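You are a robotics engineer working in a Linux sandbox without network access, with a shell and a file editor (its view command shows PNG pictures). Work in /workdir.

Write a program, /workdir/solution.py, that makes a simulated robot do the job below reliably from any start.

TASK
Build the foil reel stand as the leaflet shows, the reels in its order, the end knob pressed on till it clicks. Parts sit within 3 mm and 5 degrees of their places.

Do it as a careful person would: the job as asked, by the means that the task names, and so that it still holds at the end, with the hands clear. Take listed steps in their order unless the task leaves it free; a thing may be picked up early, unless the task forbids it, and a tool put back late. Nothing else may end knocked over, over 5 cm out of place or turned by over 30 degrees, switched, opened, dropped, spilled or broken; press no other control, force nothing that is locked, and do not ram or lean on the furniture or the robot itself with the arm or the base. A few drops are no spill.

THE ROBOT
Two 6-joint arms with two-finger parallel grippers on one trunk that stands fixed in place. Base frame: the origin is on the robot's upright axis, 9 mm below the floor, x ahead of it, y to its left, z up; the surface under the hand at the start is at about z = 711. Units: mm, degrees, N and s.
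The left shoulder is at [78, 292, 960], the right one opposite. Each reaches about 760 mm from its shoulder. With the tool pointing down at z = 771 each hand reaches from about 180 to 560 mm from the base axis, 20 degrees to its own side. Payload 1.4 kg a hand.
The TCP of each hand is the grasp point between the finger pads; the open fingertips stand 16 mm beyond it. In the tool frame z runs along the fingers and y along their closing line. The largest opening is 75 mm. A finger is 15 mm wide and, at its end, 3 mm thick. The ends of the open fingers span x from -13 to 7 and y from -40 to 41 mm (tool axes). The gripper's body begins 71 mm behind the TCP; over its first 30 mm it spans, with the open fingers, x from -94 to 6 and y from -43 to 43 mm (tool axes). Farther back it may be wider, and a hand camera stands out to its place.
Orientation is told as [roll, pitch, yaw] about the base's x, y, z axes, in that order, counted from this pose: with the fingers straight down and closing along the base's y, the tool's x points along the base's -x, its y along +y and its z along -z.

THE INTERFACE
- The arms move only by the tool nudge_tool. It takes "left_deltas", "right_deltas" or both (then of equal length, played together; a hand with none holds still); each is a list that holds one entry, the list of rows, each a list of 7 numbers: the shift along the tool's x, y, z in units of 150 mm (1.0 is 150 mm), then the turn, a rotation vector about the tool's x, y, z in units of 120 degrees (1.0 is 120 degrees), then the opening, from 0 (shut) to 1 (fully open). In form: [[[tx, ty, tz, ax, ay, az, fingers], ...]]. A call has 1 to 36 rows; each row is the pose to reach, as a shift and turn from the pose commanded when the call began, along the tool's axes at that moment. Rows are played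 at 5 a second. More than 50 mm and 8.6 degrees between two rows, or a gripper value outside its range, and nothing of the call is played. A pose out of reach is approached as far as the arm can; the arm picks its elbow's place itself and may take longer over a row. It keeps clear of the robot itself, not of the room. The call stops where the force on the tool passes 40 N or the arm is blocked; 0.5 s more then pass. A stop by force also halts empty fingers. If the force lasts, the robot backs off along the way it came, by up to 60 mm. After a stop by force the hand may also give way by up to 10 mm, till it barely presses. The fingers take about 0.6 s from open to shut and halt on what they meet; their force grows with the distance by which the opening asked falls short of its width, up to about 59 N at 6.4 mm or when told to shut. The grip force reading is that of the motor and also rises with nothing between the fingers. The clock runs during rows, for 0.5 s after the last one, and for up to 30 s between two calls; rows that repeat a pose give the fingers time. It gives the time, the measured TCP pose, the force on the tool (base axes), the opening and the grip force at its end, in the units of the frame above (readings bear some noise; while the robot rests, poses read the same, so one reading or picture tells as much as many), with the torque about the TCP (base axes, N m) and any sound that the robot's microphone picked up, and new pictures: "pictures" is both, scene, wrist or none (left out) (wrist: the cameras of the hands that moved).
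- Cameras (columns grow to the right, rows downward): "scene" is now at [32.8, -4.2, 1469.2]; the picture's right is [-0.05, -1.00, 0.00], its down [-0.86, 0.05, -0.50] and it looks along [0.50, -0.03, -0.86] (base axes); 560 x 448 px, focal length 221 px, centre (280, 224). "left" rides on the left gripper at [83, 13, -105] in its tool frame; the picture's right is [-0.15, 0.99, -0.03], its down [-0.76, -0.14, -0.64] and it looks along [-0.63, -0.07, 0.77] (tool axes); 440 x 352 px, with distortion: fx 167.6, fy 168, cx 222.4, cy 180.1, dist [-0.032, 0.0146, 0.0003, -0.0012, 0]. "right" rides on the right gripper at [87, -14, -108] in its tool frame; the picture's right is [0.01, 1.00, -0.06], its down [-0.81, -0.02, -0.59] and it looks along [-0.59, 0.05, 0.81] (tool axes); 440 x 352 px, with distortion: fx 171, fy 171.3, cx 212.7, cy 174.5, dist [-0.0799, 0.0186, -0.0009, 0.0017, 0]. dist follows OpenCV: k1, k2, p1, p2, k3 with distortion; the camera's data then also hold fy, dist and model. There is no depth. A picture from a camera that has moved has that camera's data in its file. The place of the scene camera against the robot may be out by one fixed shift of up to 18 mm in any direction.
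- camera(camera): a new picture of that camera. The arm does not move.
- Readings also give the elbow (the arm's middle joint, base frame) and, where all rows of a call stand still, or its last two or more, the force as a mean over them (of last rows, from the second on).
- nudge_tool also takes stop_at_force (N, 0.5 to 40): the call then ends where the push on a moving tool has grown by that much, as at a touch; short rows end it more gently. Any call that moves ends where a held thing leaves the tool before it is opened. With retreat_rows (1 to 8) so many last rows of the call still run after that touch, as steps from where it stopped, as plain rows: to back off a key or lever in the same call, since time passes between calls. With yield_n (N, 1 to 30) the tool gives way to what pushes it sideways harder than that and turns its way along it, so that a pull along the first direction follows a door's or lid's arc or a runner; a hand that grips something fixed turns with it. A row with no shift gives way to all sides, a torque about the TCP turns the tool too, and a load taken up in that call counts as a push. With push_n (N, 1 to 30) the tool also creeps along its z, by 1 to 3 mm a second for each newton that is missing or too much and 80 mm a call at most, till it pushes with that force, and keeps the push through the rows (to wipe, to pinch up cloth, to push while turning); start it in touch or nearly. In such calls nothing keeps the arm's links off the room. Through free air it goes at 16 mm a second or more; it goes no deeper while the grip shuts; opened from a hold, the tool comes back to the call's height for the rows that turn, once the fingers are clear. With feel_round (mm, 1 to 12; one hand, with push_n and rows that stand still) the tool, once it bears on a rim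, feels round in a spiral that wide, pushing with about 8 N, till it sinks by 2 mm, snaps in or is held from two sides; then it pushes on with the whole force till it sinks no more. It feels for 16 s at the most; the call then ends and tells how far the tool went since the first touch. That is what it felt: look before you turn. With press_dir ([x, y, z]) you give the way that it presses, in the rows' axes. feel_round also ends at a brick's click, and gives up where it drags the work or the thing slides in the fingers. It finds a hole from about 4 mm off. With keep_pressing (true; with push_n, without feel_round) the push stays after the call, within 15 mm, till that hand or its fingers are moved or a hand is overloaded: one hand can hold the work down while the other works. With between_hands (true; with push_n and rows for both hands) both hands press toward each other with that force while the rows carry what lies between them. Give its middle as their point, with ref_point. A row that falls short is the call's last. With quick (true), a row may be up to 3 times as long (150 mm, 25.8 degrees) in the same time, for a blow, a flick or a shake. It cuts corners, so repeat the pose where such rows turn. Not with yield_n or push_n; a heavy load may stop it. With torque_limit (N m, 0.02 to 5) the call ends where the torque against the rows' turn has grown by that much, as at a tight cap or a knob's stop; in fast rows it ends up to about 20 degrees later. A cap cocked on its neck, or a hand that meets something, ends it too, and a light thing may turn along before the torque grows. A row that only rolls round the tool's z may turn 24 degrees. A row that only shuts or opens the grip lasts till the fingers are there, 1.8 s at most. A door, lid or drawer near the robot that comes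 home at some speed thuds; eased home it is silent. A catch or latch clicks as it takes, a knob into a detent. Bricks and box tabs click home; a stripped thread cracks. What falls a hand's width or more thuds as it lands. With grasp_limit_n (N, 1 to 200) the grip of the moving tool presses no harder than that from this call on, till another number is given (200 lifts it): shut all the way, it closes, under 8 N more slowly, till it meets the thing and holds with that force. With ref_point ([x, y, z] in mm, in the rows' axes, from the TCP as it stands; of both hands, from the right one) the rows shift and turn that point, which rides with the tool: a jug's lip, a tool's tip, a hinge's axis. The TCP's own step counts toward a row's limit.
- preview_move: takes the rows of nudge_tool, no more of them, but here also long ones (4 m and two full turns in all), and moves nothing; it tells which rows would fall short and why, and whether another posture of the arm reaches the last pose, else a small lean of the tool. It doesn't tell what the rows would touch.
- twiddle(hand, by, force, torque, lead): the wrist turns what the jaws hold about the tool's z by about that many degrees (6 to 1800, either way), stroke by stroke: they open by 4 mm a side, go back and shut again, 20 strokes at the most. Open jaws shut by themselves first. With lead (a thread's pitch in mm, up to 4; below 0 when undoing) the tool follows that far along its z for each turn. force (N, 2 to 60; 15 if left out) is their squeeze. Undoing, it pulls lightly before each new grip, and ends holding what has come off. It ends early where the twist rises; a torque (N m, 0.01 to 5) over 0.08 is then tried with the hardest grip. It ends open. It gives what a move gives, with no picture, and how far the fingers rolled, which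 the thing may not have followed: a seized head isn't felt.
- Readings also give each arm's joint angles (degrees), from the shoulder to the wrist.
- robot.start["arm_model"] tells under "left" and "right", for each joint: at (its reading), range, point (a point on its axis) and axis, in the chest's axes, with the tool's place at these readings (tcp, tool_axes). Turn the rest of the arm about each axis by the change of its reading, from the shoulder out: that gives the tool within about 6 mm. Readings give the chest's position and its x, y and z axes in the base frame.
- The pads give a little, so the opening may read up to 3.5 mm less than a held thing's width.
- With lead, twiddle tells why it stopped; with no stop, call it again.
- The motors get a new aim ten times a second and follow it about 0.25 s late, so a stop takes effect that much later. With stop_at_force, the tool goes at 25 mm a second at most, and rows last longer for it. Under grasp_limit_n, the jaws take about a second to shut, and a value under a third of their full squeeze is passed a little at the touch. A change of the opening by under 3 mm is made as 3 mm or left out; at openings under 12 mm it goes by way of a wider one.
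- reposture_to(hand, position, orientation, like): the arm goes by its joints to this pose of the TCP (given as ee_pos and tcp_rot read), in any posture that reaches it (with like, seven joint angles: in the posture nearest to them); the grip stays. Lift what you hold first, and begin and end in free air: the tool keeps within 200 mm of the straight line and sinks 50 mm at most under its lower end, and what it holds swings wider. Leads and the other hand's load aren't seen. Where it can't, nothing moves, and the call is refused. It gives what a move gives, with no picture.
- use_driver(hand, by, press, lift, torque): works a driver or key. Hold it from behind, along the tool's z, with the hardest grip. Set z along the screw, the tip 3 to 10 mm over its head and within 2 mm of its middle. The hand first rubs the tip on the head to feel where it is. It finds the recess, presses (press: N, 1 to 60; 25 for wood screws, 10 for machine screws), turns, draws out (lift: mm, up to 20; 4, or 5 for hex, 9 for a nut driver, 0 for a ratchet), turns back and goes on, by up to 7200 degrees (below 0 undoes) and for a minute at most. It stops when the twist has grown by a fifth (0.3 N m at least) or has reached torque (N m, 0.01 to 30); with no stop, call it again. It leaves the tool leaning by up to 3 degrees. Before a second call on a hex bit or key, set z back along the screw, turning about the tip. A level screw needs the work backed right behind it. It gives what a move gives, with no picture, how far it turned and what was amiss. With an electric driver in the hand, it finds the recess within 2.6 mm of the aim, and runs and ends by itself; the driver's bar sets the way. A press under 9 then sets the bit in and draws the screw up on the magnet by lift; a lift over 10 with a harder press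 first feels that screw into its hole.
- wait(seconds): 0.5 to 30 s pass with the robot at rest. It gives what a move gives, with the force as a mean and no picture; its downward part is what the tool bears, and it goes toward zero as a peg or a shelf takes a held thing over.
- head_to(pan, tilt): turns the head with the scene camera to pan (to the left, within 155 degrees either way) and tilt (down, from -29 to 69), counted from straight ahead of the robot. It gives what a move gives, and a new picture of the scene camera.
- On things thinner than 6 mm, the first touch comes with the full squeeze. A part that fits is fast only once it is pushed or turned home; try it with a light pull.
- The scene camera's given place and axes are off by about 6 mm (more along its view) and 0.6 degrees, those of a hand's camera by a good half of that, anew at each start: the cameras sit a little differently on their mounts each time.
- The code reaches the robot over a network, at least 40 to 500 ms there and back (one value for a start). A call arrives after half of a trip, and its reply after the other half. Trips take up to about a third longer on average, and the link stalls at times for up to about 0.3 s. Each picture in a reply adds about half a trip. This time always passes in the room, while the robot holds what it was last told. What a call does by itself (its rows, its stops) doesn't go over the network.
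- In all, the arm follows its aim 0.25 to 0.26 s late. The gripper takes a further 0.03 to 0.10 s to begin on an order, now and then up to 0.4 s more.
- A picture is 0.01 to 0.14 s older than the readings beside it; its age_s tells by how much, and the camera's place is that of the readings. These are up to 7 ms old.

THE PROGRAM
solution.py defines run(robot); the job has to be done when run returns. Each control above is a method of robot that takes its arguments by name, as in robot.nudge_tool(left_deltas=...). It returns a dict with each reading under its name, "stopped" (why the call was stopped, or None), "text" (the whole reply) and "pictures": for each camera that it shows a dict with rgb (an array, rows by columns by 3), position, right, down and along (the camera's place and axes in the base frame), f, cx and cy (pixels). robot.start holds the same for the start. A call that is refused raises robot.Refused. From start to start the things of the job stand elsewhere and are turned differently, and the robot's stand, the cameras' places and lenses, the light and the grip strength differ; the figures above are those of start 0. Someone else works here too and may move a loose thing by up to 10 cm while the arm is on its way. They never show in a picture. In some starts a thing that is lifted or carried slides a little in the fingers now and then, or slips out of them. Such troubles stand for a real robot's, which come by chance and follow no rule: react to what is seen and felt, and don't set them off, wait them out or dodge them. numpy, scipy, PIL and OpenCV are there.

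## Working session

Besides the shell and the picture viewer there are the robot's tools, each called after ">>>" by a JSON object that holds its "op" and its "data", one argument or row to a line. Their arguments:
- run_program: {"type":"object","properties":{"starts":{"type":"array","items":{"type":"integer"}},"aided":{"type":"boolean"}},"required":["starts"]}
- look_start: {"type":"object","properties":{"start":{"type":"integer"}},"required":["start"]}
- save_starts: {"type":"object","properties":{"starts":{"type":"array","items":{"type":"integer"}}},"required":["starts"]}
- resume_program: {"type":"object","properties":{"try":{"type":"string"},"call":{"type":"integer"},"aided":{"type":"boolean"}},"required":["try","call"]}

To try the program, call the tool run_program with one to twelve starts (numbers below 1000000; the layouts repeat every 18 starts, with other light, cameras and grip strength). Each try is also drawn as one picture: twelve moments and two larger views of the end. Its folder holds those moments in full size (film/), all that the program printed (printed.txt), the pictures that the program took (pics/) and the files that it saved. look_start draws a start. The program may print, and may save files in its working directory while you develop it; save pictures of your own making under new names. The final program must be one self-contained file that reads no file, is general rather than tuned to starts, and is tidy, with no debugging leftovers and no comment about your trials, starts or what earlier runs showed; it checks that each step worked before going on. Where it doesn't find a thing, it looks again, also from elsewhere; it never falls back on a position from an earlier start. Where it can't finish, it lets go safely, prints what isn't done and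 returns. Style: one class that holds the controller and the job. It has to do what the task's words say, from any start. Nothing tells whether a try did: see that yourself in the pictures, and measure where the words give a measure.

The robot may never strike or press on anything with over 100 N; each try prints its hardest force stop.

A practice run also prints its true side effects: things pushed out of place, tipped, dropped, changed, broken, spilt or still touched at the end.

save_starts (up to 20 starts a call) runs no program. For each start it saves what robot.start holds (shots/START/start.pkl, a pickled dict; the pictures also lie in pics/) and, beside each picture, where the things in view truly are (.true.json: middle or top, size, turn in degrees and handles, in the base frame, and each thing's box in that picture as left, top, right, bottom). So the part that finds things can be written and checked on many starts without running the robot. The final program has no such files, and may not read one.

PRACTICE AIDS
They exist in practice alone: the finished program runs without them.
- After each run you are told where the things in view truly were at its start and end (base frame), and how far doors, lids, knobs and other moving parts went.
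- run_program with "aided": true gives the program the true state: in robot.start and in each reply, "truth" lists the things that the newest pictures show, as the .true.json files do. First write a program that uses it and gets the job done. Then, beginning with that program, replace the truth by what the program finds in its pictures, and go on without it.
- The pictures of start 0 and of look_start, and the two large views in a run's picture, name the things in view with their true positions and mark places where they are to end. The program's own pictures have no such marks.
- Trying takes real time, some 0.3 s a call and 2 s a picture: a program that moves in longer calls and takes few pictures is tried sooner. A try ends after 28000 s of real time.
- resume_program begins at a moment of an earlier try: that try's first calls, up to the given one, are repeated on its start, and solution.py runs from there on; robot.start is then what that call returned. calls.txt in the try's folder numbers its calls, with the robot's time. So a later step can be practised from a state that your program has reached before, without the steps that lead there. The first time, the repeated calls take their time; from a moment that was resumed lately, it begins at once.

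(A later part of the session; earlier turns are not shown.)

>>> {"op": "run_program", "data": {
  "starts": [90,91,92,93,94,95],
  "aided": true
}}

```text
start 90: the program ran to its end; ended at 157 s after 64 calls; force stops 0; side effects: none; picture: runs/044_start90/film.png
truly, at the start (base frame, mm): reel stand base middle [538.0, -98.0, 726.0], turned -148.0 degrees; stand cheek middle [590.0, 173.0, 770.0], turned -101.0 degrees; stand cheek middle [577.0, 105.0, 770.0], turned -101.0 degrees; copper foil reel middle [421.0, 119.0, 745.0], turned -68.0 degrees; silver foil reel middle [446.0, 241.0, 745.0], turned 78.0 degrees; red foil reel middle [409.0, 58.0, 745.0], turned -70.0 degrees; dark foil reel middle [434.0, 180.0, 745.0], turned -70.0 degrees; steel spindle middle [314.0, -265.0, 731.0], turned 171.0 degrees; top bar middle [514.0, -317.0, 720.0], turned -2.0 degrees; blue end knob middle [354.0, -65.0, 728.0], turned 79.0 degrees
truly, at the end (base frame, mm): reel stand base middle [507.0, -63.0, 726.0], turned -101.0 degrees; stand cheek middle [590.0, 173.0, 770.0], turned -101.0 degrees; stand cheek middle [589.0, 18.0, 733.0], turned 173.0 degrees; copper foil reel middle [421.0, 119.0, 745.0], turned -68.0 degrees; silver foil reel middle [446.0, 241.0, 745.0], turned 78.0 degrees; red foil reel middle [409.0, 58.0, 745.0], turned -70.0 degrees; dark foil reel middle [434.0, 180.0, 745.0], turned -70.0 degrees; steel spindle middle [314.0, -265.0, 731.0], turned 171.0 degrees; top bar middle [514.0, -317.0, 720.0], turned -2.0 degrees; blue end knob middle [354.0, -65.0, 728.0], turned 79.0 degrees

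start 91: the program ran to its end; ended at 210 s after 95 calls; force stops 0; side effects: none; picture: runs/044_start91/film.png
truly, at the start (base frame, mm): reel stand base middle [360.0, -303.0, 725.0], turned -98.0 degrees; stand cheek middle [494.0, 63.0, 768.0], turned -101.0 degrees; stand cheek middle [482.0, -1.0, 768.0], turned -101.0 degrees; copper foil reel middle [326.0, 10.0, 744.0], turned 141.0 degrees; silver foil reel middle [350.0, 132.0, 744.0], turned -116.0 degrees; red foil reel middle [315.0, -51.0, 744.0], turned 77.0 degrees; dark foil reel middle [338.0, 71.0, 744.0], turned 141.0 degrees; steel spindle middle [222.0, -374.0, 731.0], turned -12.0 degrees; top bar middle [318.0, -507.0, 720.0], turned 155.0 degrees; blue end knob middle [260.0, -175.0, 727.0], turned -101.0 degrees; leaflet middle [670.0, -303.0, 846.0], turned -119.0 degrees
truly, at the end (base frame, mm): reel stand base middle [409.0, -186.0, 725.0], turned -101.0 degrees; stand cheek middle [539.0, -80.0, 738.0], turned -98.0 degrees; stand cheek middle [395.0, -254.0, 768.0], turned -101.0 degrees; copper foil reel middle [326.0, 10.0, 744.0], turned 141.0 degrees; silver foil reel middle [350.0, 132.0, 744.0], turned -116.0 degrees; red foil reel middle [315.0, -51.0, 744.0], turned 77.0 degrees; dark foil reel middle [338.0, 71.0, 744.0], turned 141.0 degrees; steel spindle middle [222.0, -374.0, 731.0], turned -12.0 degrees; top bar middle [318.0, -507.0, 720.0], turned 155.0 degrees; blue end knob middle [260.0, -175.0, 727.0], turned -101.0 degrees

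start 92: the program ran to its end; ended at 240 s after 107 calls; force stops 0; side effects: none; picture: runs/044_start92/film.png
truly, at the start (base frame, mm): reel stand base middle [575.0, -166.0, 710.0], turned 42.0 degrees; stand cheek middle [485.0, 250.0, 754.0], turned -76.0 degrees; stand cheek middle [501.0, 183.0, 754.0], turned -76.0 degrees; red foil reel middle [369.0, 70.0, 729.0], turned -88.0 degrees; silver foil reel middle [325.0, 251.0, 729.0], turned -98.0 degrees; copper foil reel middle [354.0, 130.0, 729.0], turned -88.0 degrees; dark foil reel middle [339.0, 191.0, 729.0], turned -88.0 degrees; steel spindle middle [418.0, -263.0, 716.0], turned -166.0 degrees; top bar middle [324.0, -92.0, 704.0], turned 114.0 degrees; blue end knob middle [370.0, -65.0, 712.0], turned 104.0 degrees
truly, at the end (base frame, mm): reel stand base middle [496.0, 0.0, 710.0], turned -91.0 degrees; stand cheek middle [591.0, 202.0, 722.0], turned -73.0 degrees; stand cheek middle [496.0, -71.0, 754.0], turned -90.0 degrees; red foil reel middle [369.0, 70.0, 729.0], turned -88.0 degrees; silver foil reel middle [325.0, 251.0, 729.0], turned -98.0 degrees; copper foil reel middle [354.0, 130.0, 729.0], turned -88.0 degrees; dark foil reel middle [339.0, 191.0, 729.0], turned -88.0 degrees; steel spindle middle [418.0, -263.0, 716.0], turned -166.0 degrees; top bar middle [324.0, -92.0, 704.0], turned 114.0 degrees; blue end knob middle [370.0, -65.0, 712.0], turned 104.0 degrees

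start 93: the program ran to its end; ended at 198 s after 83 calls; force stops 0; side effects: none; picture: runs/044_start93/film.png
truly, at the start (base frame, mm): reel stand base middle [499.0, 123.0, 716.0], turned 88.0 degrees; stand cheek middle [447.0, 383.0, 760.0], turned -76.0 degrees; stand cheek middle [463.0, 316.0, 760.0], turned -76.0 degrees; red foil reel middle [332.0, 202.0, 735.0], turned -75.0 degrees; silver foil reel middle [287.0, 383.0, 735.0], turned -74.0 degrees; copper foil reel middle [317.0, 262.0, 735.0], turned -74.0 degrees; dark foil reel middle [302.0, 323.0, 735.0], turned -74.0 degrees; steel spindle middle [384.0, -131.0, 722.0], turned 7.0 degrees; top bar middle [504.0, -120.0, 710.0], turned -30.0 degrees; blue end knob middle [334.0, 67.0, 718.0], turned 104.0 degrees
truly, at the end (base frame, mm): reel stand base middle [453.0, 140.0, 716.0], turned -90.0 degrees; stand cheek middle [549.0, 339.0, 734.0], turned -63.0 degrees; stand cheek middle [453.0, 69.0, 760.0], turned -90.0 degrees; red foil reel middle [332.0, 202.0, 735.0], turned -75.0 degrees; silver foil reel middle [287.0, 383.0, 735.0], turned -74.0 degrees; copper foil reel middle [317.0, 262.0, 735.0], turned -74.0 degrees; dark foil reel middle [302.0, 323.0, 735.0], turned -74.0 degrees; steel spindle middle [384.0, -131.0, 722.0], turned 7.0 degrees; top bar middle [504.0, -120.0, 710.0], turned -30.0 degrees; blue end knob middle [334.0, 67.0, 718.0], turned 104.0 degrees

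start 94: the program ran to its end; ended at 607 s after 227 calls; force stops 0; side effects: none; picture: runs/044_start94/film.png
truly, at the start (base frame, mm): reel stand base middle [445.0, -272.0, 722.0], turned 103.0 degrees; stand cheek middle [513.0, 100.0, 767.0], turned -101.0 degrees; stand cheek middle [500.0, 31.0, 767.0], turned -101.0 degrees; copper foil reel middle [344.0, 45.0, 741.0], turned 71.0 degrees; silver foil reel middle [368.0, 167.0, 741.0], turned -104.0 degrees; red foil reel middle [333.0, -16.0, 741.0], turned 102.0 degrees; dark foil reel middle [356.0, 106.0, 741.0], turned 71.0 degrees; steel spindle middle [239.0, -340.0, 728.0], turned -11.0 degrees; top bar middle [285.0, -296.0, 716.0], turned -99.0 degrees; blue end knob middle [278.0, -140.0, 724.0], turned 159.0 degrees
truly, at the end (base frame, mm): reel stand base middle [406.0, -182.0, 722.0], turned -100.0 degrees; stand cheek middle [419.0, -110.0, 767.0], turned -100.0 degrees; stand cheek middle [393.0, -254.0, 767.0], turned -100.0 degrees; copper foil reel middle [413.0, -138.0, 759.0], turned -10.0 degrees; silver foil reel middle [368.0, 167.0, 741.0], turned -104.0 degrees; red foil reel middle [333.0, -16.0, 741.0], turned 102.0 degrees; dark foil reel middle [441.0, 46.0, 735.0], turned 169.0 degrees; steel spindle middle [239.0, -340.0, 728.0], turned -11.0 degrees; top bar middle [285.0, -296.0, 716.0], turned -99.0 degrees; blue end knob middle [278.0, -140.0, 724.0], turned 159.0 degrees

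start 95: the program ran to its end; ended at 158 s after 60 calls; force stops 0; side effects: none; picture: runs/044_start95/film.png
truly, at the start (base frame, mm): reel stand base middle [569.0, -137.0, 713.0], turned 133.0 degrees; stand cheek middle [612.0, 159.0, 755.0], turned -95.0 degrees; stand cheek middle [606.0, 92.0, 755.0], turned -95.0 degrees; copper foil reel middle [450.0, 88.0, 731.0], turned 80.0 degrees; silver foil reel middle [461.0, 211.0, 731.0], turned 87.0 degrees; red foil reel middle [445.0, 26.0, 731.0], turned 80.0 degrees; dark foil reel middle [456.0, 150.0, 731.0], turned 80.0 degrees; steel spindle middle [386.0, -305.0, 718.0], turned -6.0 degrees; top bar middle [559.0, -340.0, 707.0], turned 160.0 degrees; blue end knob middle [403.0, -103.0, 714.0], turned -95.0 degrees
truly, at the end (base frame, mm): reel stand base middle [540.0, -55.0, 713.0], turned -99.0 degrees; stand cheek middle [612.0, 159.0, 755.0], turned -95.0 degrees; stand cheek middle [650.0, -66.0, 725.0], turned -109.0 degrees; copper foil reel middle [450.0, 88.0, 731.0], turned 80.0 degrees; silver foil reel middle [461.0, 211.0, 731.0], turned 87.0 degrees; red foil reel middle [445.0, 26.0, 731.0], turned 80.0 degrees; dark foil reel middle [456.0, 150.0, 731.0], turned 80.0 degrees; steel spindle middle [386.0, -305.0, 718.0], turned -6.0 degrees; top bar middle [559.0, -340.0, 707.0], turned 160.0 degrees; blue end knob middle [403.0, -103.0, 714.0], turned -95.0 degrees
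```

```bash
cd /workdir && ./sm 044 "" 14; cat src/plan.py
```

```text
runs/044_start90: ba26 ch38 
 45 PRINT drop cheek 1 [563.8 95.4 56.2]
 !! 48 nudge_tool stopped in row 5 (left hand): the held thing left the tool; the commanded pose is now the measured one []
 PRINT Trouble: the cheek is not where it was [(play, 1310), (read, 2025), (read, 1293)]
 62 found cheek [580.1 19.6 22.2] tilt 90 [([589.0, 18.0, 733.0], 90)]
 PRINT Trouble: no arm can take the cheek to its place [(set_cheek, 1678), (fetch, 1602), (pinch, 1564)]
 PRINT Trouble: no arm can take the cheek to its place [(set_cheek, 1678), (fetch, 1602), (pinch, 1564)]
 PRINT Trouble: no arm can take the cheek to its place [(set_cheek, 1678), (fetch, 1602), (pinch, 1564)]
 PRINT Trouble: no arm can take the cheek to its place [(set_cheek, 1678), (fetch, 1602), (pinch, 1564)]
 PRINT Not done Not fitted: cheek 1, cheek 2, copper, dark, red, silver, spindle, knob, bar []
runs/044_start91: ba26 ch40 ch63 
 74 PRINT drop cheek 2 [468.8 -68.4 100.7]
 PRINT Trouble: the cheek is not where it was [(play, 1310), (read, 2025), (read, 1293)]
 93 found cheek [531.4 -69.9 26.8] tilt 90 [([539.0, -80.0, 738.0], 90)]
 PRINT Trouble: no arm can take the cheek to its place [(set_cheek, 1678), (fetch, 1602), (pinch, 1564)]
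 PRINT Trouble: no arm can take the cheek to its place [(set_cheek, 1678), (fetch, 1602), (pinch, 1564)]
 PRINT Trouble: no arm can take the cheek to its place [(set_cheek, 1678), (fetch, 1602), (pinch, 1564)]
 PRINT Trouble: no arm can take the cheek to its place [(set_cheek, 1678), (fetch, 1602), (pinch, 1564)]
 PRINT Not done Not fitted: cheek 2, copper, dark, red, silver, spindle, knob, bar []
runs/044_start92: ba26 ch59 ch77 
 28 fit base 0.11/292 0.28/293 None
 28 fit base 0.11/292 0.28/293 None
 PRINT Trouble: the base is not where it was [(fetch, 1602), (pinch, 1571), (refit_stand, 1531)]
 32 found base [526.5 -80.9 14.6] tilt 0 [([522.0, -81.0, 710.0], 0)]
 85 PRINT drop cheek 2 [508.3 170.8 83.4]
 PRINT Trouble: the cheek is not where it was [(play, 1310), (read, 2025), (read, 1293)]
 99 found cheek [507.1 167.7 122 ] tilt 5 [([591.0, 202.0, 722.0], 90)]
 PRINT Trouble: the cheek was not found [(recover, 1912), (find_again, 2048), (find_again, 1504)]
 105 found cheek [673.4 179.5 65 ] tilt 117 [([591.0, 202.0, 722.0], 90)]
 PRINT Trouble: no arm can take the cheek to its place [(set_cheek, 1678), (fetch, 1602), (pinch, 1564)]
 PRINT Trouble: no arm can take the cheek to its place [(set_cheek, 1678), (fetch, 1602), (pinch, 1564)]
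 PRINT Trouble: no arm can take the cheek to its place [(set_cheek, 1678), (fetch, 1602), (pinch, 1564)]
 PRINT Not done Not fitted: cheek 2, red, dark, copper, silver, spindle, knob, bar []
runs/044_start93: ba26 ch39 ch56 
 63 PRINT drop cheek 2 [465.8 305.5 86.4]
 PRINT Trouble: the cheek is not where it was [(play, 1310), (read, 2025), (read, 1293)]
 81 found cheek [540.1 331.3 34.7] tilt 84 [([549.0, 339.0, 734.0], 97)]
 PRINT Trouble: no arm can take the cheek to its place [(set_cheek, 1678), (fetch, 1602), (pinch, 1564)]
 PRINT Trouble: no arm can take the cheek to its place [(set_cheek, 1678), (fetch, 1602), (pinch, 1564)]
 PRINT Trouble: no arm can take the cheek to its place [(set_cheek, 1678), (fetch, 1602), (pinch, 1564)]
 PRINT Trouble: no arm can take the cheek to its place [(set_cheek, 1678), (fetch, 1602), (pinch, 1564)]
 PRINT Not done Not fitted: cheek 2, red, dark, copper, silver, spindle, knob, bar []
runs/044_start94: ba26 ch39 ch66 co92 da110 
 75 PRINT drop cheek 2 [520.6 87.8 57.3]
 82 SLID cheek [5 2.4 -19.9 -0.2 -1 -0.9]
 117 PRINT drop dark [401.6 57.8 137.6]
 PRINT Trouble: the dark is not where it was [(play, 1310), (read, 2025), (read, 1293)]
 147 found dark [401.4 58.1 137.7] tilt 1 [([441.0, 46.0, 735.0], 90)]
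 PRINT Trouble: the dark was not found [(recover, 1912), (find_again, 2048), (find_again, 1504)]
 173 found dark [401.4 58.1 137.7] tilt 1 [([441.0, 46.0, 735.0], 90)]
 PRINT Trouble: the dark was not found [(recover, 1912), (find_again, 2048), (find_again, 1504)]
 199 found dark [401.4 58.1 137.7] tilt 1 [([441.0, 46.0, 735.0], 90)]
 PRINT Trouble: the dark was not found [(recover, 1912), (find_again, 2048), (find_again, 1504)]
 225 found dark [401.4 58.1 137.7] tilt 1 [([441.0, 46.0, 735.0], 90)]
 PRINT Trouble: the dark was not found [(recover, 1912), (find_again, 2048), (find_again, 1504)]
 PRINT Not done Not fitted: dark, red, silver, spindle, knob, bar []
runs/044_start95: ba26 ch38 
 45 PRINT drop cheek 1 [567.9 -49.2 93.4]
 PRINT Trouble: the cheek is not where it was [(play, 1310), (read, 2025), (read, 1293)]
 58 found cheek [632.8 -69.2 27 ] tilt 90 [([650.0, -66.0, 725.0], 90)]
 PRINT Trouble: no arm can take the cheek to its place [(set_cheek, 1678), (fetch, 1602), (pinch, 1564)]
 PRINT Trouble: no arm can take the cheek to its place [(set_cheek, 1678), (fetch, 1602), (pinch, 1564)]
 PRINT Trouble: no arm can take the cheek to its place [(set_cheek, 1678), (fetch, 1602), (pinch, 1564)]
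 PRINT Trouble: no arm can take the cheek to its place [(set_cheek, 1678), (fetch, 1602), (pinch, 1564)]
 PRINT Not done Not fitted: cheek 1, cheek 2, copper, dark, red, silver, spindle, knob, bar []


# Planning. Hands, arms and what they carry count as balls: x, y, z and radius.
# For each kind of part: the grip's force, its weight (N), how high above it and how far along it the hand comes and goes,
# and how far it is drawn straight out of its seat.
HANDLING = {'base': (200, 2.8, 55, 0, 25), 'cheek': (200, 0.5, 68, 0, 35), 'spindle': (200, 1.2, 45, 12, 30), 'knob': (200, 0.1, 45, -12, 25),
            'bar': (200, 0.5, 45, 0, 35), **dict.fromkeys(REELS, (15, 0.6, 70, 0, 30))}
HANDLING = {kind: SimpleNamespace(**dict(zip(('force', 'weight', 'hover', 'aside', 'lift'), row))) for kind, row in HANDLING.items()}
SPARE_OPENING = 15.0
BRACE_WAY = np.array([-20, -15, 50])
AXIS_Z = BASE_TOP + HOLE_Z - HOLE_R + SHAFT_R
TROUGH_Z = RAIL_TOP + np.sqrt(REEL_R ** 2 - RAIL_IN ** 2)
REEL_PITCH = 32.0
HEAD_X = POCKET_X + CHEEK_A


def hand_balls(gap):
    balls = [(-44, 0, z, 33) for z in (-115, -140, -165)] + [(88, 0, -112, 28), (45, 0, -125, 20), (10, 0, -130, 20)]
    balls += list(product((-82, -63, -44, -25, -6), (-31, -10, 10, 31), [-83], [13])) + list(product(range(-84, 8, 15), range(-30, 31, 15), [-71], [8]))
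    for z in (14.5, 9, 3, -4, -12, -21, -31, -42, -58):
        near, far, radius = (np.interp(-z, (-16, 13, 40, 55), column) for column in ((7, 8, 10, 12), (-8, -26, -49, -92), (1.6, 3.2, 7.5, 11.5)))
        along = np.linspace(far + radius, near - radius, int((near - far) / max(4, 1.6 * radius)))
        balls += list(product(along, (-gap / 2 - radius, gap / 2 + radius), [z], [radius]))
    return np.array(balls, float)


def part_balls(item, spacing=9):
    """Small balls that cover a part's outline, in its own frame."""
    points = np.vstack([edge_points(thing(item.kind, pose(), item.scale), eye, spacing)[0] for eye in (1000 * Y, 1000 * Z)])
    points = points[np.unique(np.round(2 * points / spacing), axis=0, return_index=True)[1]]
    return np.c_[points, np.zeros(len(points))]


def carry_balls(frames, balls):
    centres = carry(frames, balls[..., :3])
    return np.concatenate([centres, np.broadcast_to(balls[..., 3:], centres.shape[:-1] + (1,))], -1)


def arm_balls(arm, q):
    """The balls of an arm, its hand and what that holds, at a stack of joint readings."""
    points, _, tools = chain(arm.hand, q + bend(arm, q, arm.errors))
    shares = np.linspace(0, 1, 6)[:, None]
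    links = np.concatenate([points[:, k, None] * (1 - shares) + points[:, k + 1, None] * shares for k in (1, 2, 3)], 1)[:, 2:]
    foot = mount(arm.hand, arm.errors)
    balls = [np.dstack([carry(foot, links), np.full(links.shape[:2], 42)]), carry_balls(foot @ tools, hand_balls(max(arm.gap, arm.opening)))]
    if arm.held:
        balls.append(carry_balls(foot @ tools @ arm.grip, part_balls(arm.held)))
    return np.concatenate(balls, 1)


def clearance(balls, items, table=True):
    """For each set of balls, its distance to the table and these things, up to 40 mm."""
    flat = balls.reshape(-1, 4)
    least = np.minimum(flat[:, 2] - flat[:, 3], 40) if table else np.full(len(flat), 40.0)
    for item in items:
        local = carry(inverse(placed(item)), flat[:, :3])
        corners = np.vstack([body.corners for body in item.shape])
        near = np.nonzero(np.maximum(corners.min(0) - local, local - corners.max(0)).max(1) * item.scale - flat[:, 3] < least)[0]
        for body in item.shape:
            if not body.painted:
                apart = (local[near] @ body.planes[:, :3].T + body.planes[:, 3]).max(1) * item.scale - flat[near, 3]
                least[near] = np.minimum(least[near], apart)
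    return least.reshape(balls.shape[:-1]).min(-1)


def balls_apart(balls, others):
    """For each set of balls, its distance to one other set."""
    distance, nearest = cKDTree(others[:, :3]).query(balls[..., :3], k=4)
    return (distance - others[nearest, 3] - balls[..., 3:]).min((-1, -2))


def tool_of(arm):
    return true_poses(arm, arm.errors)[0]


def hand_of(arm):
    return SimpleNamespace(kind='hand', pose=tool_of(arm), scale=1.0, shape=hand_shape(arm.gap))


def limbs_of(arm):
    points = carry(mount(arm.hand, arm.errors), chain(arm.hand, arm.q + bend(arm, arm.q, arm.errors))[0])
    tool = tool_of(arm)
    links = [(points[k], points[k + 1], 48) for k in (1, 2, 3)] + [(carry(tool, (0, 0, -125)), carry(tool, (80, 0, -115)), 26)]
    shape = [rod('hand', start - radius * unit(end - start), end + radius * unit(end - start), radius) for start, end, radius in links]
    return SimpleNamespace(kind='hand', pose=pose(), scale=1.0, shape=shape)


def readings_for(arm, tools):
    """The joint readings at which the tool truly has these poses over the table."""
    true = joints_for(arm.hand, inverse(mount(arm.hand, arm.errors)) @ tools)
    return true - bend(arm, true - bend(arm, true, arm.errors), arm.errors)


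def strain(arm, tools):
    """A cost that grows as the joints near their limits."""
    q = joints_for(arm.hand, inverse(mount(arm.hand, arm.errors)) @ tools) - arm.errors[:6]
    margin = np.minimum(q - LOW, HIGH - q) - 5
    return np.where(margin.min(-1) > 0, 2 * np.exp(-np.abs(margin) / 10).sum(-1) + stretch(q) / 25, np.inf)


def crowding(room, least=-0.5):
    """A cost that grows as the clearance shrinks."""
    return np.where(room > least, 2 * np.exp(-np.abs(room - least) / 2.5), np.inf)


def raised(frames, height):
    return pose(Z * height) @ frames


def leeway(item):
    """The way by which the tool leaves a part; it comes the same way."""
    return Z * HANDLING[item.kind].hover + item.pose[:3, 0] * HANDLING[item.kind].aside


def toppled(item):
    return item.kind != 'bar' and item.pose[2, 2] < 0.9


def likenesses(item):
    """The turns that leave a part looking the same, with a cost for each."""
    rolls = [0] if item.kind not in ROUND else range(0, 360, 30) if toppled(item) else (0, -12, 12, -24, 24, -36, 36)
    pairs = np.array(list(product(rolls, [0] if item.kind in ('base', 'knob', 'spindle') else [0, 180])))
    return turned(X, pairs[:, 0]) @ turned(Z, pairs[:, 1]), (pairs[:, 0] / 30) ** 2 * (not toppled(item))


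def grasps(item):
    """The ways to hold a part: the tool's poses in its frame, the widths that are gripped, and their costs."""
    rows = [((x, 0, 10), 0, pitch, 2 * REEL_R, (pitch / 40 + 0.2) ** 2) for x, pitch in zip((5, 3.5, 2.5, 1.5, 0.5, 0.5, 3), range(20, -41, -10))]
    if item.kind == 'base':
        wall = BASE_A - POCKET_X - POCKET_A
        rows = [((x, 0, BASE_TOP + 18.5), yaw, pitch, 2 * RAIL_OUT, abs(pitch + 15) / 100 + abs(x) / 20)
                for x, yaw, pitch in product((0, -20, 20), (0, 180), (15, 0, -15, -30))]
        rows += [((s * (BASE_A - wall / 2), 0, BASE_TOP + 3), yaw, pitch, wall, 1.5) for s, yaw, pitch in product((-1, 1), (-90, 90), (-10, -25, -40))]
    if item.kind == 'bar':
        rows = [((x, 0, z), 0, pitch, 2 * BAR_B, abs(pitch + 15) / 100 + abs(x) / 30 + (z - 11.5) / 8)
                for x, z, pitch in product((0, -25, 25, -50, 50), (11.5, 15.5), (25, 10, 0, -15, -30, -42, -52))]
    if item.kind == 'cheek':
        rows = [((0, 0, 60), 90, pitch, 2 * CHEEK_A, abs(pitch + 15) / 100) for pitch in (25, 10, -5, -15, -25, -35, -48)]
        rows += [((0, -11, 65), 90, pitch, 2 * CHEEK_A, (30 - pitch) / 100) for pitch in (-28, -35, -42, -50)]
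    if item.kind == 'spindle':
        rows = [((18.5, 0, 5), 180, pitch, 2 * HEAD_R, (pitch + 70) / 50) for pitch in (-38, -45)]
        rows += [((16.5, 0, 5), 0, pitch, 2 * HEAD_R, (32 - pitch) / 50) for pitch in (12, 22, 32)]
    if item.kind == 'knob':
        rows = [((-7, 0, 12.6), 0, pitch, 2 * KNOB_R, (pitch + 45) / 50) for pitch in (-30, -38, -45)]
    if toppled(item) and item.kind == 'cheek':
        rows += [((-11.5, 0, z), 0, pitch, 2 * CHEEK_B, (70 - z) / 50) for z, pitch in product((70, 55, 30), (-55, -62, -70, -90, -110))]
    if toppled(item) and item.kind in REELS:
        rows += [((x, 0, 7), 0, pitch, 2 * REEL_R, 0.5) for x, pitch in ((-17, -45), (-15, -50), (-11, -54))]
    if toppled(item) and item.kind == 'knob':
        rows += [((-14, 0, 9), 0, -48, 2 * KNOB_R, 1), ((14, 0, 9), 180, -48, 2 * KNOB_R, 1), ((-10, 0, 9), 0, -55, 2 * KNOB_R, 0)]
    return SimpleNamespace(tools=np.array([pose(np.multiply(at, item.scale), tool_axes(0, pitch, yaw)) for at, yaw, pitch, _, _ in rows]),
                           widths=np.array([row[3] * item.scale for row in rows]), costs=np.array([row[4] for row in rows]))


def pinched(grip, planned):
    """A part's pose in the tool's frame once the pads have squared it as in the planned grip."""
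    return moved(pose(), change_to(pose(), grip @ inverse(planned)) * [1, 0, 1, 0, 1, 0]) @ planned


def viewpoints(arm, target, sight):
    """Postures, with their costs, in which the hand's camera has a point in plain view."""
    rows = np.array(list(product((-35, 0, 35), (-65, -50, -30, -10, 10), range(-150, 151, 25), (170, 210, 260))))
    axes = turn(np.outer(rows[:, 2], Z)) @ turn(np.outer(rows[:, 1], Y)) @ turn(np.outer(rows[:, 0], X)) @ DOWN
    lines = axes @ unit(np.array([-0.35, 0, 0.94]))
    tools = pose(target - rows[:, 3:] * lines - axes @ arm.eye[:3, 3], axes)
    costs = strain(arm, tools) + 12 * (1 - lines @ sight) + rows[:, 3] / 80
    return zip(costs[costs < 12], readings_for(arm, tools[costs < 12]))


def seats(order, scale):
    """For each step, the part's name and its poses in the stand's frame: seated, and two on its way in."""
    steps = [(f'cheek {k}', s * POCKET_X, BASE_TOP, 20 * Z, 45 * Z) for k, s in ((1, 1), (2, -1))]
    steps += [(order[k], x, TROUGH_Z, aside * X + 4 * Z, aside * X + 105 * Z) for k, x, aside in ((0, -48.5, 7), (3, 49.3, -7), (2, 17.5, -6), (1, -15.5, 0))]
    steps += [('spindle', HEAD_X, AXIS_Z, 100 * X, (SHAFT + 20) * X), ('knob', HEAD_X - SHAFT + 3, AXIS_Z, -30 * X, 35 * (Z - X)),
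              ('bar', 0, BASE_TOP + CHEEK_TOP + BAR_C, 22 * Z, 40 * Z)]
    return [(name, pose(scale * (np.array([x, 0, z]) + [0 * Z, near, far]))) for name, x, z, near, far in steps]


def grasp_balls(width):
    return np.vstack([hand_balls(width + SPARE_OPENING), hand_balls(width + 3)])


def hold_costs(arm, item, frames, obstacles):
    """For each of a part's likenesses and each grasp, the cost of holding it at all these frames."""
    (turns, costs), holds = likenesses(item), grasps(item)
    tools = frames[:, None, None] @ turns[:, None] @ holds.tools
    costs = costs[:, None] + holds.costs / 2 + (strain(arm, tools).max(0) if arm else 0)
    within = np.isfinite(costs)
    if within.any():
        balls = carry_balls(tools[:, within], np.array([grasp_balls(width) for width in holds.widths])[np.nonzero(within)[1]])
        costs[within] += crowding(clearance(balls, [other for other in obstacles if other is not item]).min(0))
        costs[within] += crowding(clearance(balls, [other for other in obstacles if other.kind in ('trunk', 'leaflet')], False).min(0), 12)
    return costs


def approach(item, frame):
    """A part's poses that stand for the hand's way to it."""
    return np.array([frame, raised(frame, HANDLING[item.kind].hover)])


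def best_hold(arms, item, start, frames, obstacles):
    """The best way to take a part at its start and bring it to these frames: cost, arm, grasp, and the part's likeness at both ends."""
    turns, holds, options = likenesses(item)[0], grasps(item), []
    for arm in arms:
        picks, places = hold_costs(arm, item, approach(item, start), obstacles), hold_costs(arm, item, frames, obstacles)
        costs = picks.min(0) + places.min(0)
        g = costs.argmin()
        options.append(SimpleNamespace(cost=costs[g], arm=arm, grasp=holds.tools[g], width=holds.widths[g],
                                       first=turns[picks[:, g].argmin()], last=turns[places[:, g].argmin()]))
    return min(options, key=lambda option: option.cost)


def bracing(arm, base, obstacles):
    """The cost and the tool's pose for shut fingertips that stand on the base's left end."""
    rows = np.array(list(product((-32, -42), (-20, 0, 20), (-10, -25, -35, -45), range(-30, 121, 30))))
    tools = base.pose @ np.array([pose(base.scale * np.array([-97, y, BASE_TOP]), tool_axes(*angles)) for y, *angles in rows]) @ pose((-6, 0, -16))
    way = np.array([tools, pose(base.pose[:3, :3] @ BRACE_WAY) @ tools])
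    room = clearance(carry_balls(way, hand_balls(0)), [item for item in obstacles if item is not base]).min(0)
    costs = strain(arm, way).max(0) + crowding(room / 2, 2) + np.abs(rows[:, :3]) @ (0.02, 0.02, 0.01)
    return costs.min(), tools[costs.argmin()]


def free_places(item, obstacles, depth, yaws):
    """Poses on the table at which a thing has room, and their costs."""
    rows = np.array(list(product(range(240, 680, 20), range(-440, 441, 20), [0], yaws)))
    places = pose(rows[:, :3]) @ turned(Z, rows[:, 3]) @ at_rest(item.kind, item.scale)
    outline = carry_balls(places, part_balls(item, 25))
    inside = sample(depth, (outline[..., 1::-1] - GRID[0, 0, ::-1]) / CELL).min(1)
    costs = crowding(np.minimum(clearance(outline, [other for other in obstacles if other is not item], False), inside) / 3, 2.5)
    return places[np.isfinite(costs)], costs[np.isfinite(costs)]


def move_costs(arms, item, frames, places, obstacles):
    """For each place, about what it costs to bring a thing between it and these frames in one grip."""
    holds, least = likenesses(item)[0][:, None] @ grasps(item).tools, np.full(len(places), np.inf)
    for arm in arms:
        ends = hold_costs(arm, item, frames, obstacles).min(0)
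        for g in np.argsort(ends)[:min(16, np.isfinite(ends).sum())]:
            tools = places[:, None] @ holds[:, g]
            least = np.minimum(least, ends[g] + np.maximum(strain(arm, tools), strain(arm, raised(tools, 55))).min(1))
    return least


def fit_for(item, arms):
    """Those of these arms that may put a part into the stand."""
    return [arm for arm in arms if arm.hand == {'spindle': 'right', 'knob': 'left'}.get(item.kind, arm.hand)]


def staging_place(arms, item, frames, obstacles, depth):
    """The cost and the best place at which to set a thing down and take it anew on its way to these frames."""
    places, costs = free_places(item, obstacles, depth, range(0, 360, 30))
    fitters, resting = fit_for(item, arms), thing(item.kind, at_rest(item.kind, item.scale), item.scale)
    obstacles = [other for other in obstacles if other is not item]
    rough = costs + move_costs(arms, item, approach(item, item.pose), places, obstacles) + move_costs(fitters, resting, frames, places, obstacles)
    options = [(np.inf, None)]
    for k in np.argsort(rough)[:min(150, np.isfinite(rough).sum())]:
        legs = (arms, item, item.pose, approach(item, places[k])), (fitters, resting, places[k], frames)
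        options.append((costs[k] + sum(best_hold(*leg, obstacles).cost for leg in legs), places[k]))
        if np.isfinite([cost for cost, _ in options]).sum() > 10:
            break
    return min(options, key=lambda option: option[0])


def choose_site(arms, things, steps, depth):
    """The cost and the base's pose at which all these steps are easiest."""
    base = things['base']
    sites, totals = free_places(base, things.values(), depth, range(-130, -49, 10))
    totals = np.r_[0, totals + 1 + np.minimum(move_costs(arms.values(), base, approach(base, base.pose), sites, things.values()), 3)]
    sites = np.concatenate([base.pose[None], sites])
    built, waiting, choices = [thing('base', pose(), base.scale)], [item for item in things.values() if item is not base], []
    for name, frames in steps:
        item = things.get(name) or thing(name, None, base.scale)
        waiting, turns, holds = [other for other in waiting if other is not item], likenesses(item)[0], grasps(item)
        tools = frames[::2, None, None] @ turns[:, None] @ holds.tools
        own, options = hold_costs(None, item, frames, built), []
        for arm in fit_for(item, arms.values()):
            picks = np.zeros(own.shape) if name == 'bar' else hold_costs(arm, item, approach(item, item.pose), waiting)
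            for k, g in np.argwhere(np.isfinite(own + picks.min(0))):
                costs = np.full(len(sites), np.inf)
                costs[np.isfinite(totals)] = strain(arm, sites[np.isfinite(totals), None] @ tools[:, k, g]).max(1)
                pick = raised(pose(), 1000) if name == 'bar' else item.pose @ turns[picks[:, g].argmin()] @ holds.tools[g]
                options.append((own[k, g] + picks[:, g].min() + costs, tools[:, k, g], pick, holds.widths[g]))
        costs = np.array([option[0] for option in options] or [np.full(len(sites), np.inf)])
        totals = totals + costs.min(0)
        choices.append((options, costs, list(built), waiting))
        built.append(thing(item.kind, frames[0], base.scale))
    best, site = np.inf, None
    for index in np.argsort(totals)[:300]:
        total = totals[index]
        for options, costs, built, waiting in choices:
            if total < best:
                _, tools, pick, width = options[costs[:, index].argmin()]
                total += crowding(min(clearance(carry_balls(sites[index] @ tools, grasp_balls(width)), waiting, False).min(),
                                      clearance(carry_balls(inverse(sites[index]) @ pick, grasp_balls(width)), built, False)) / 2, 3)
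        if total < best:
            best, site = total, sites[index]
    return best, site
```

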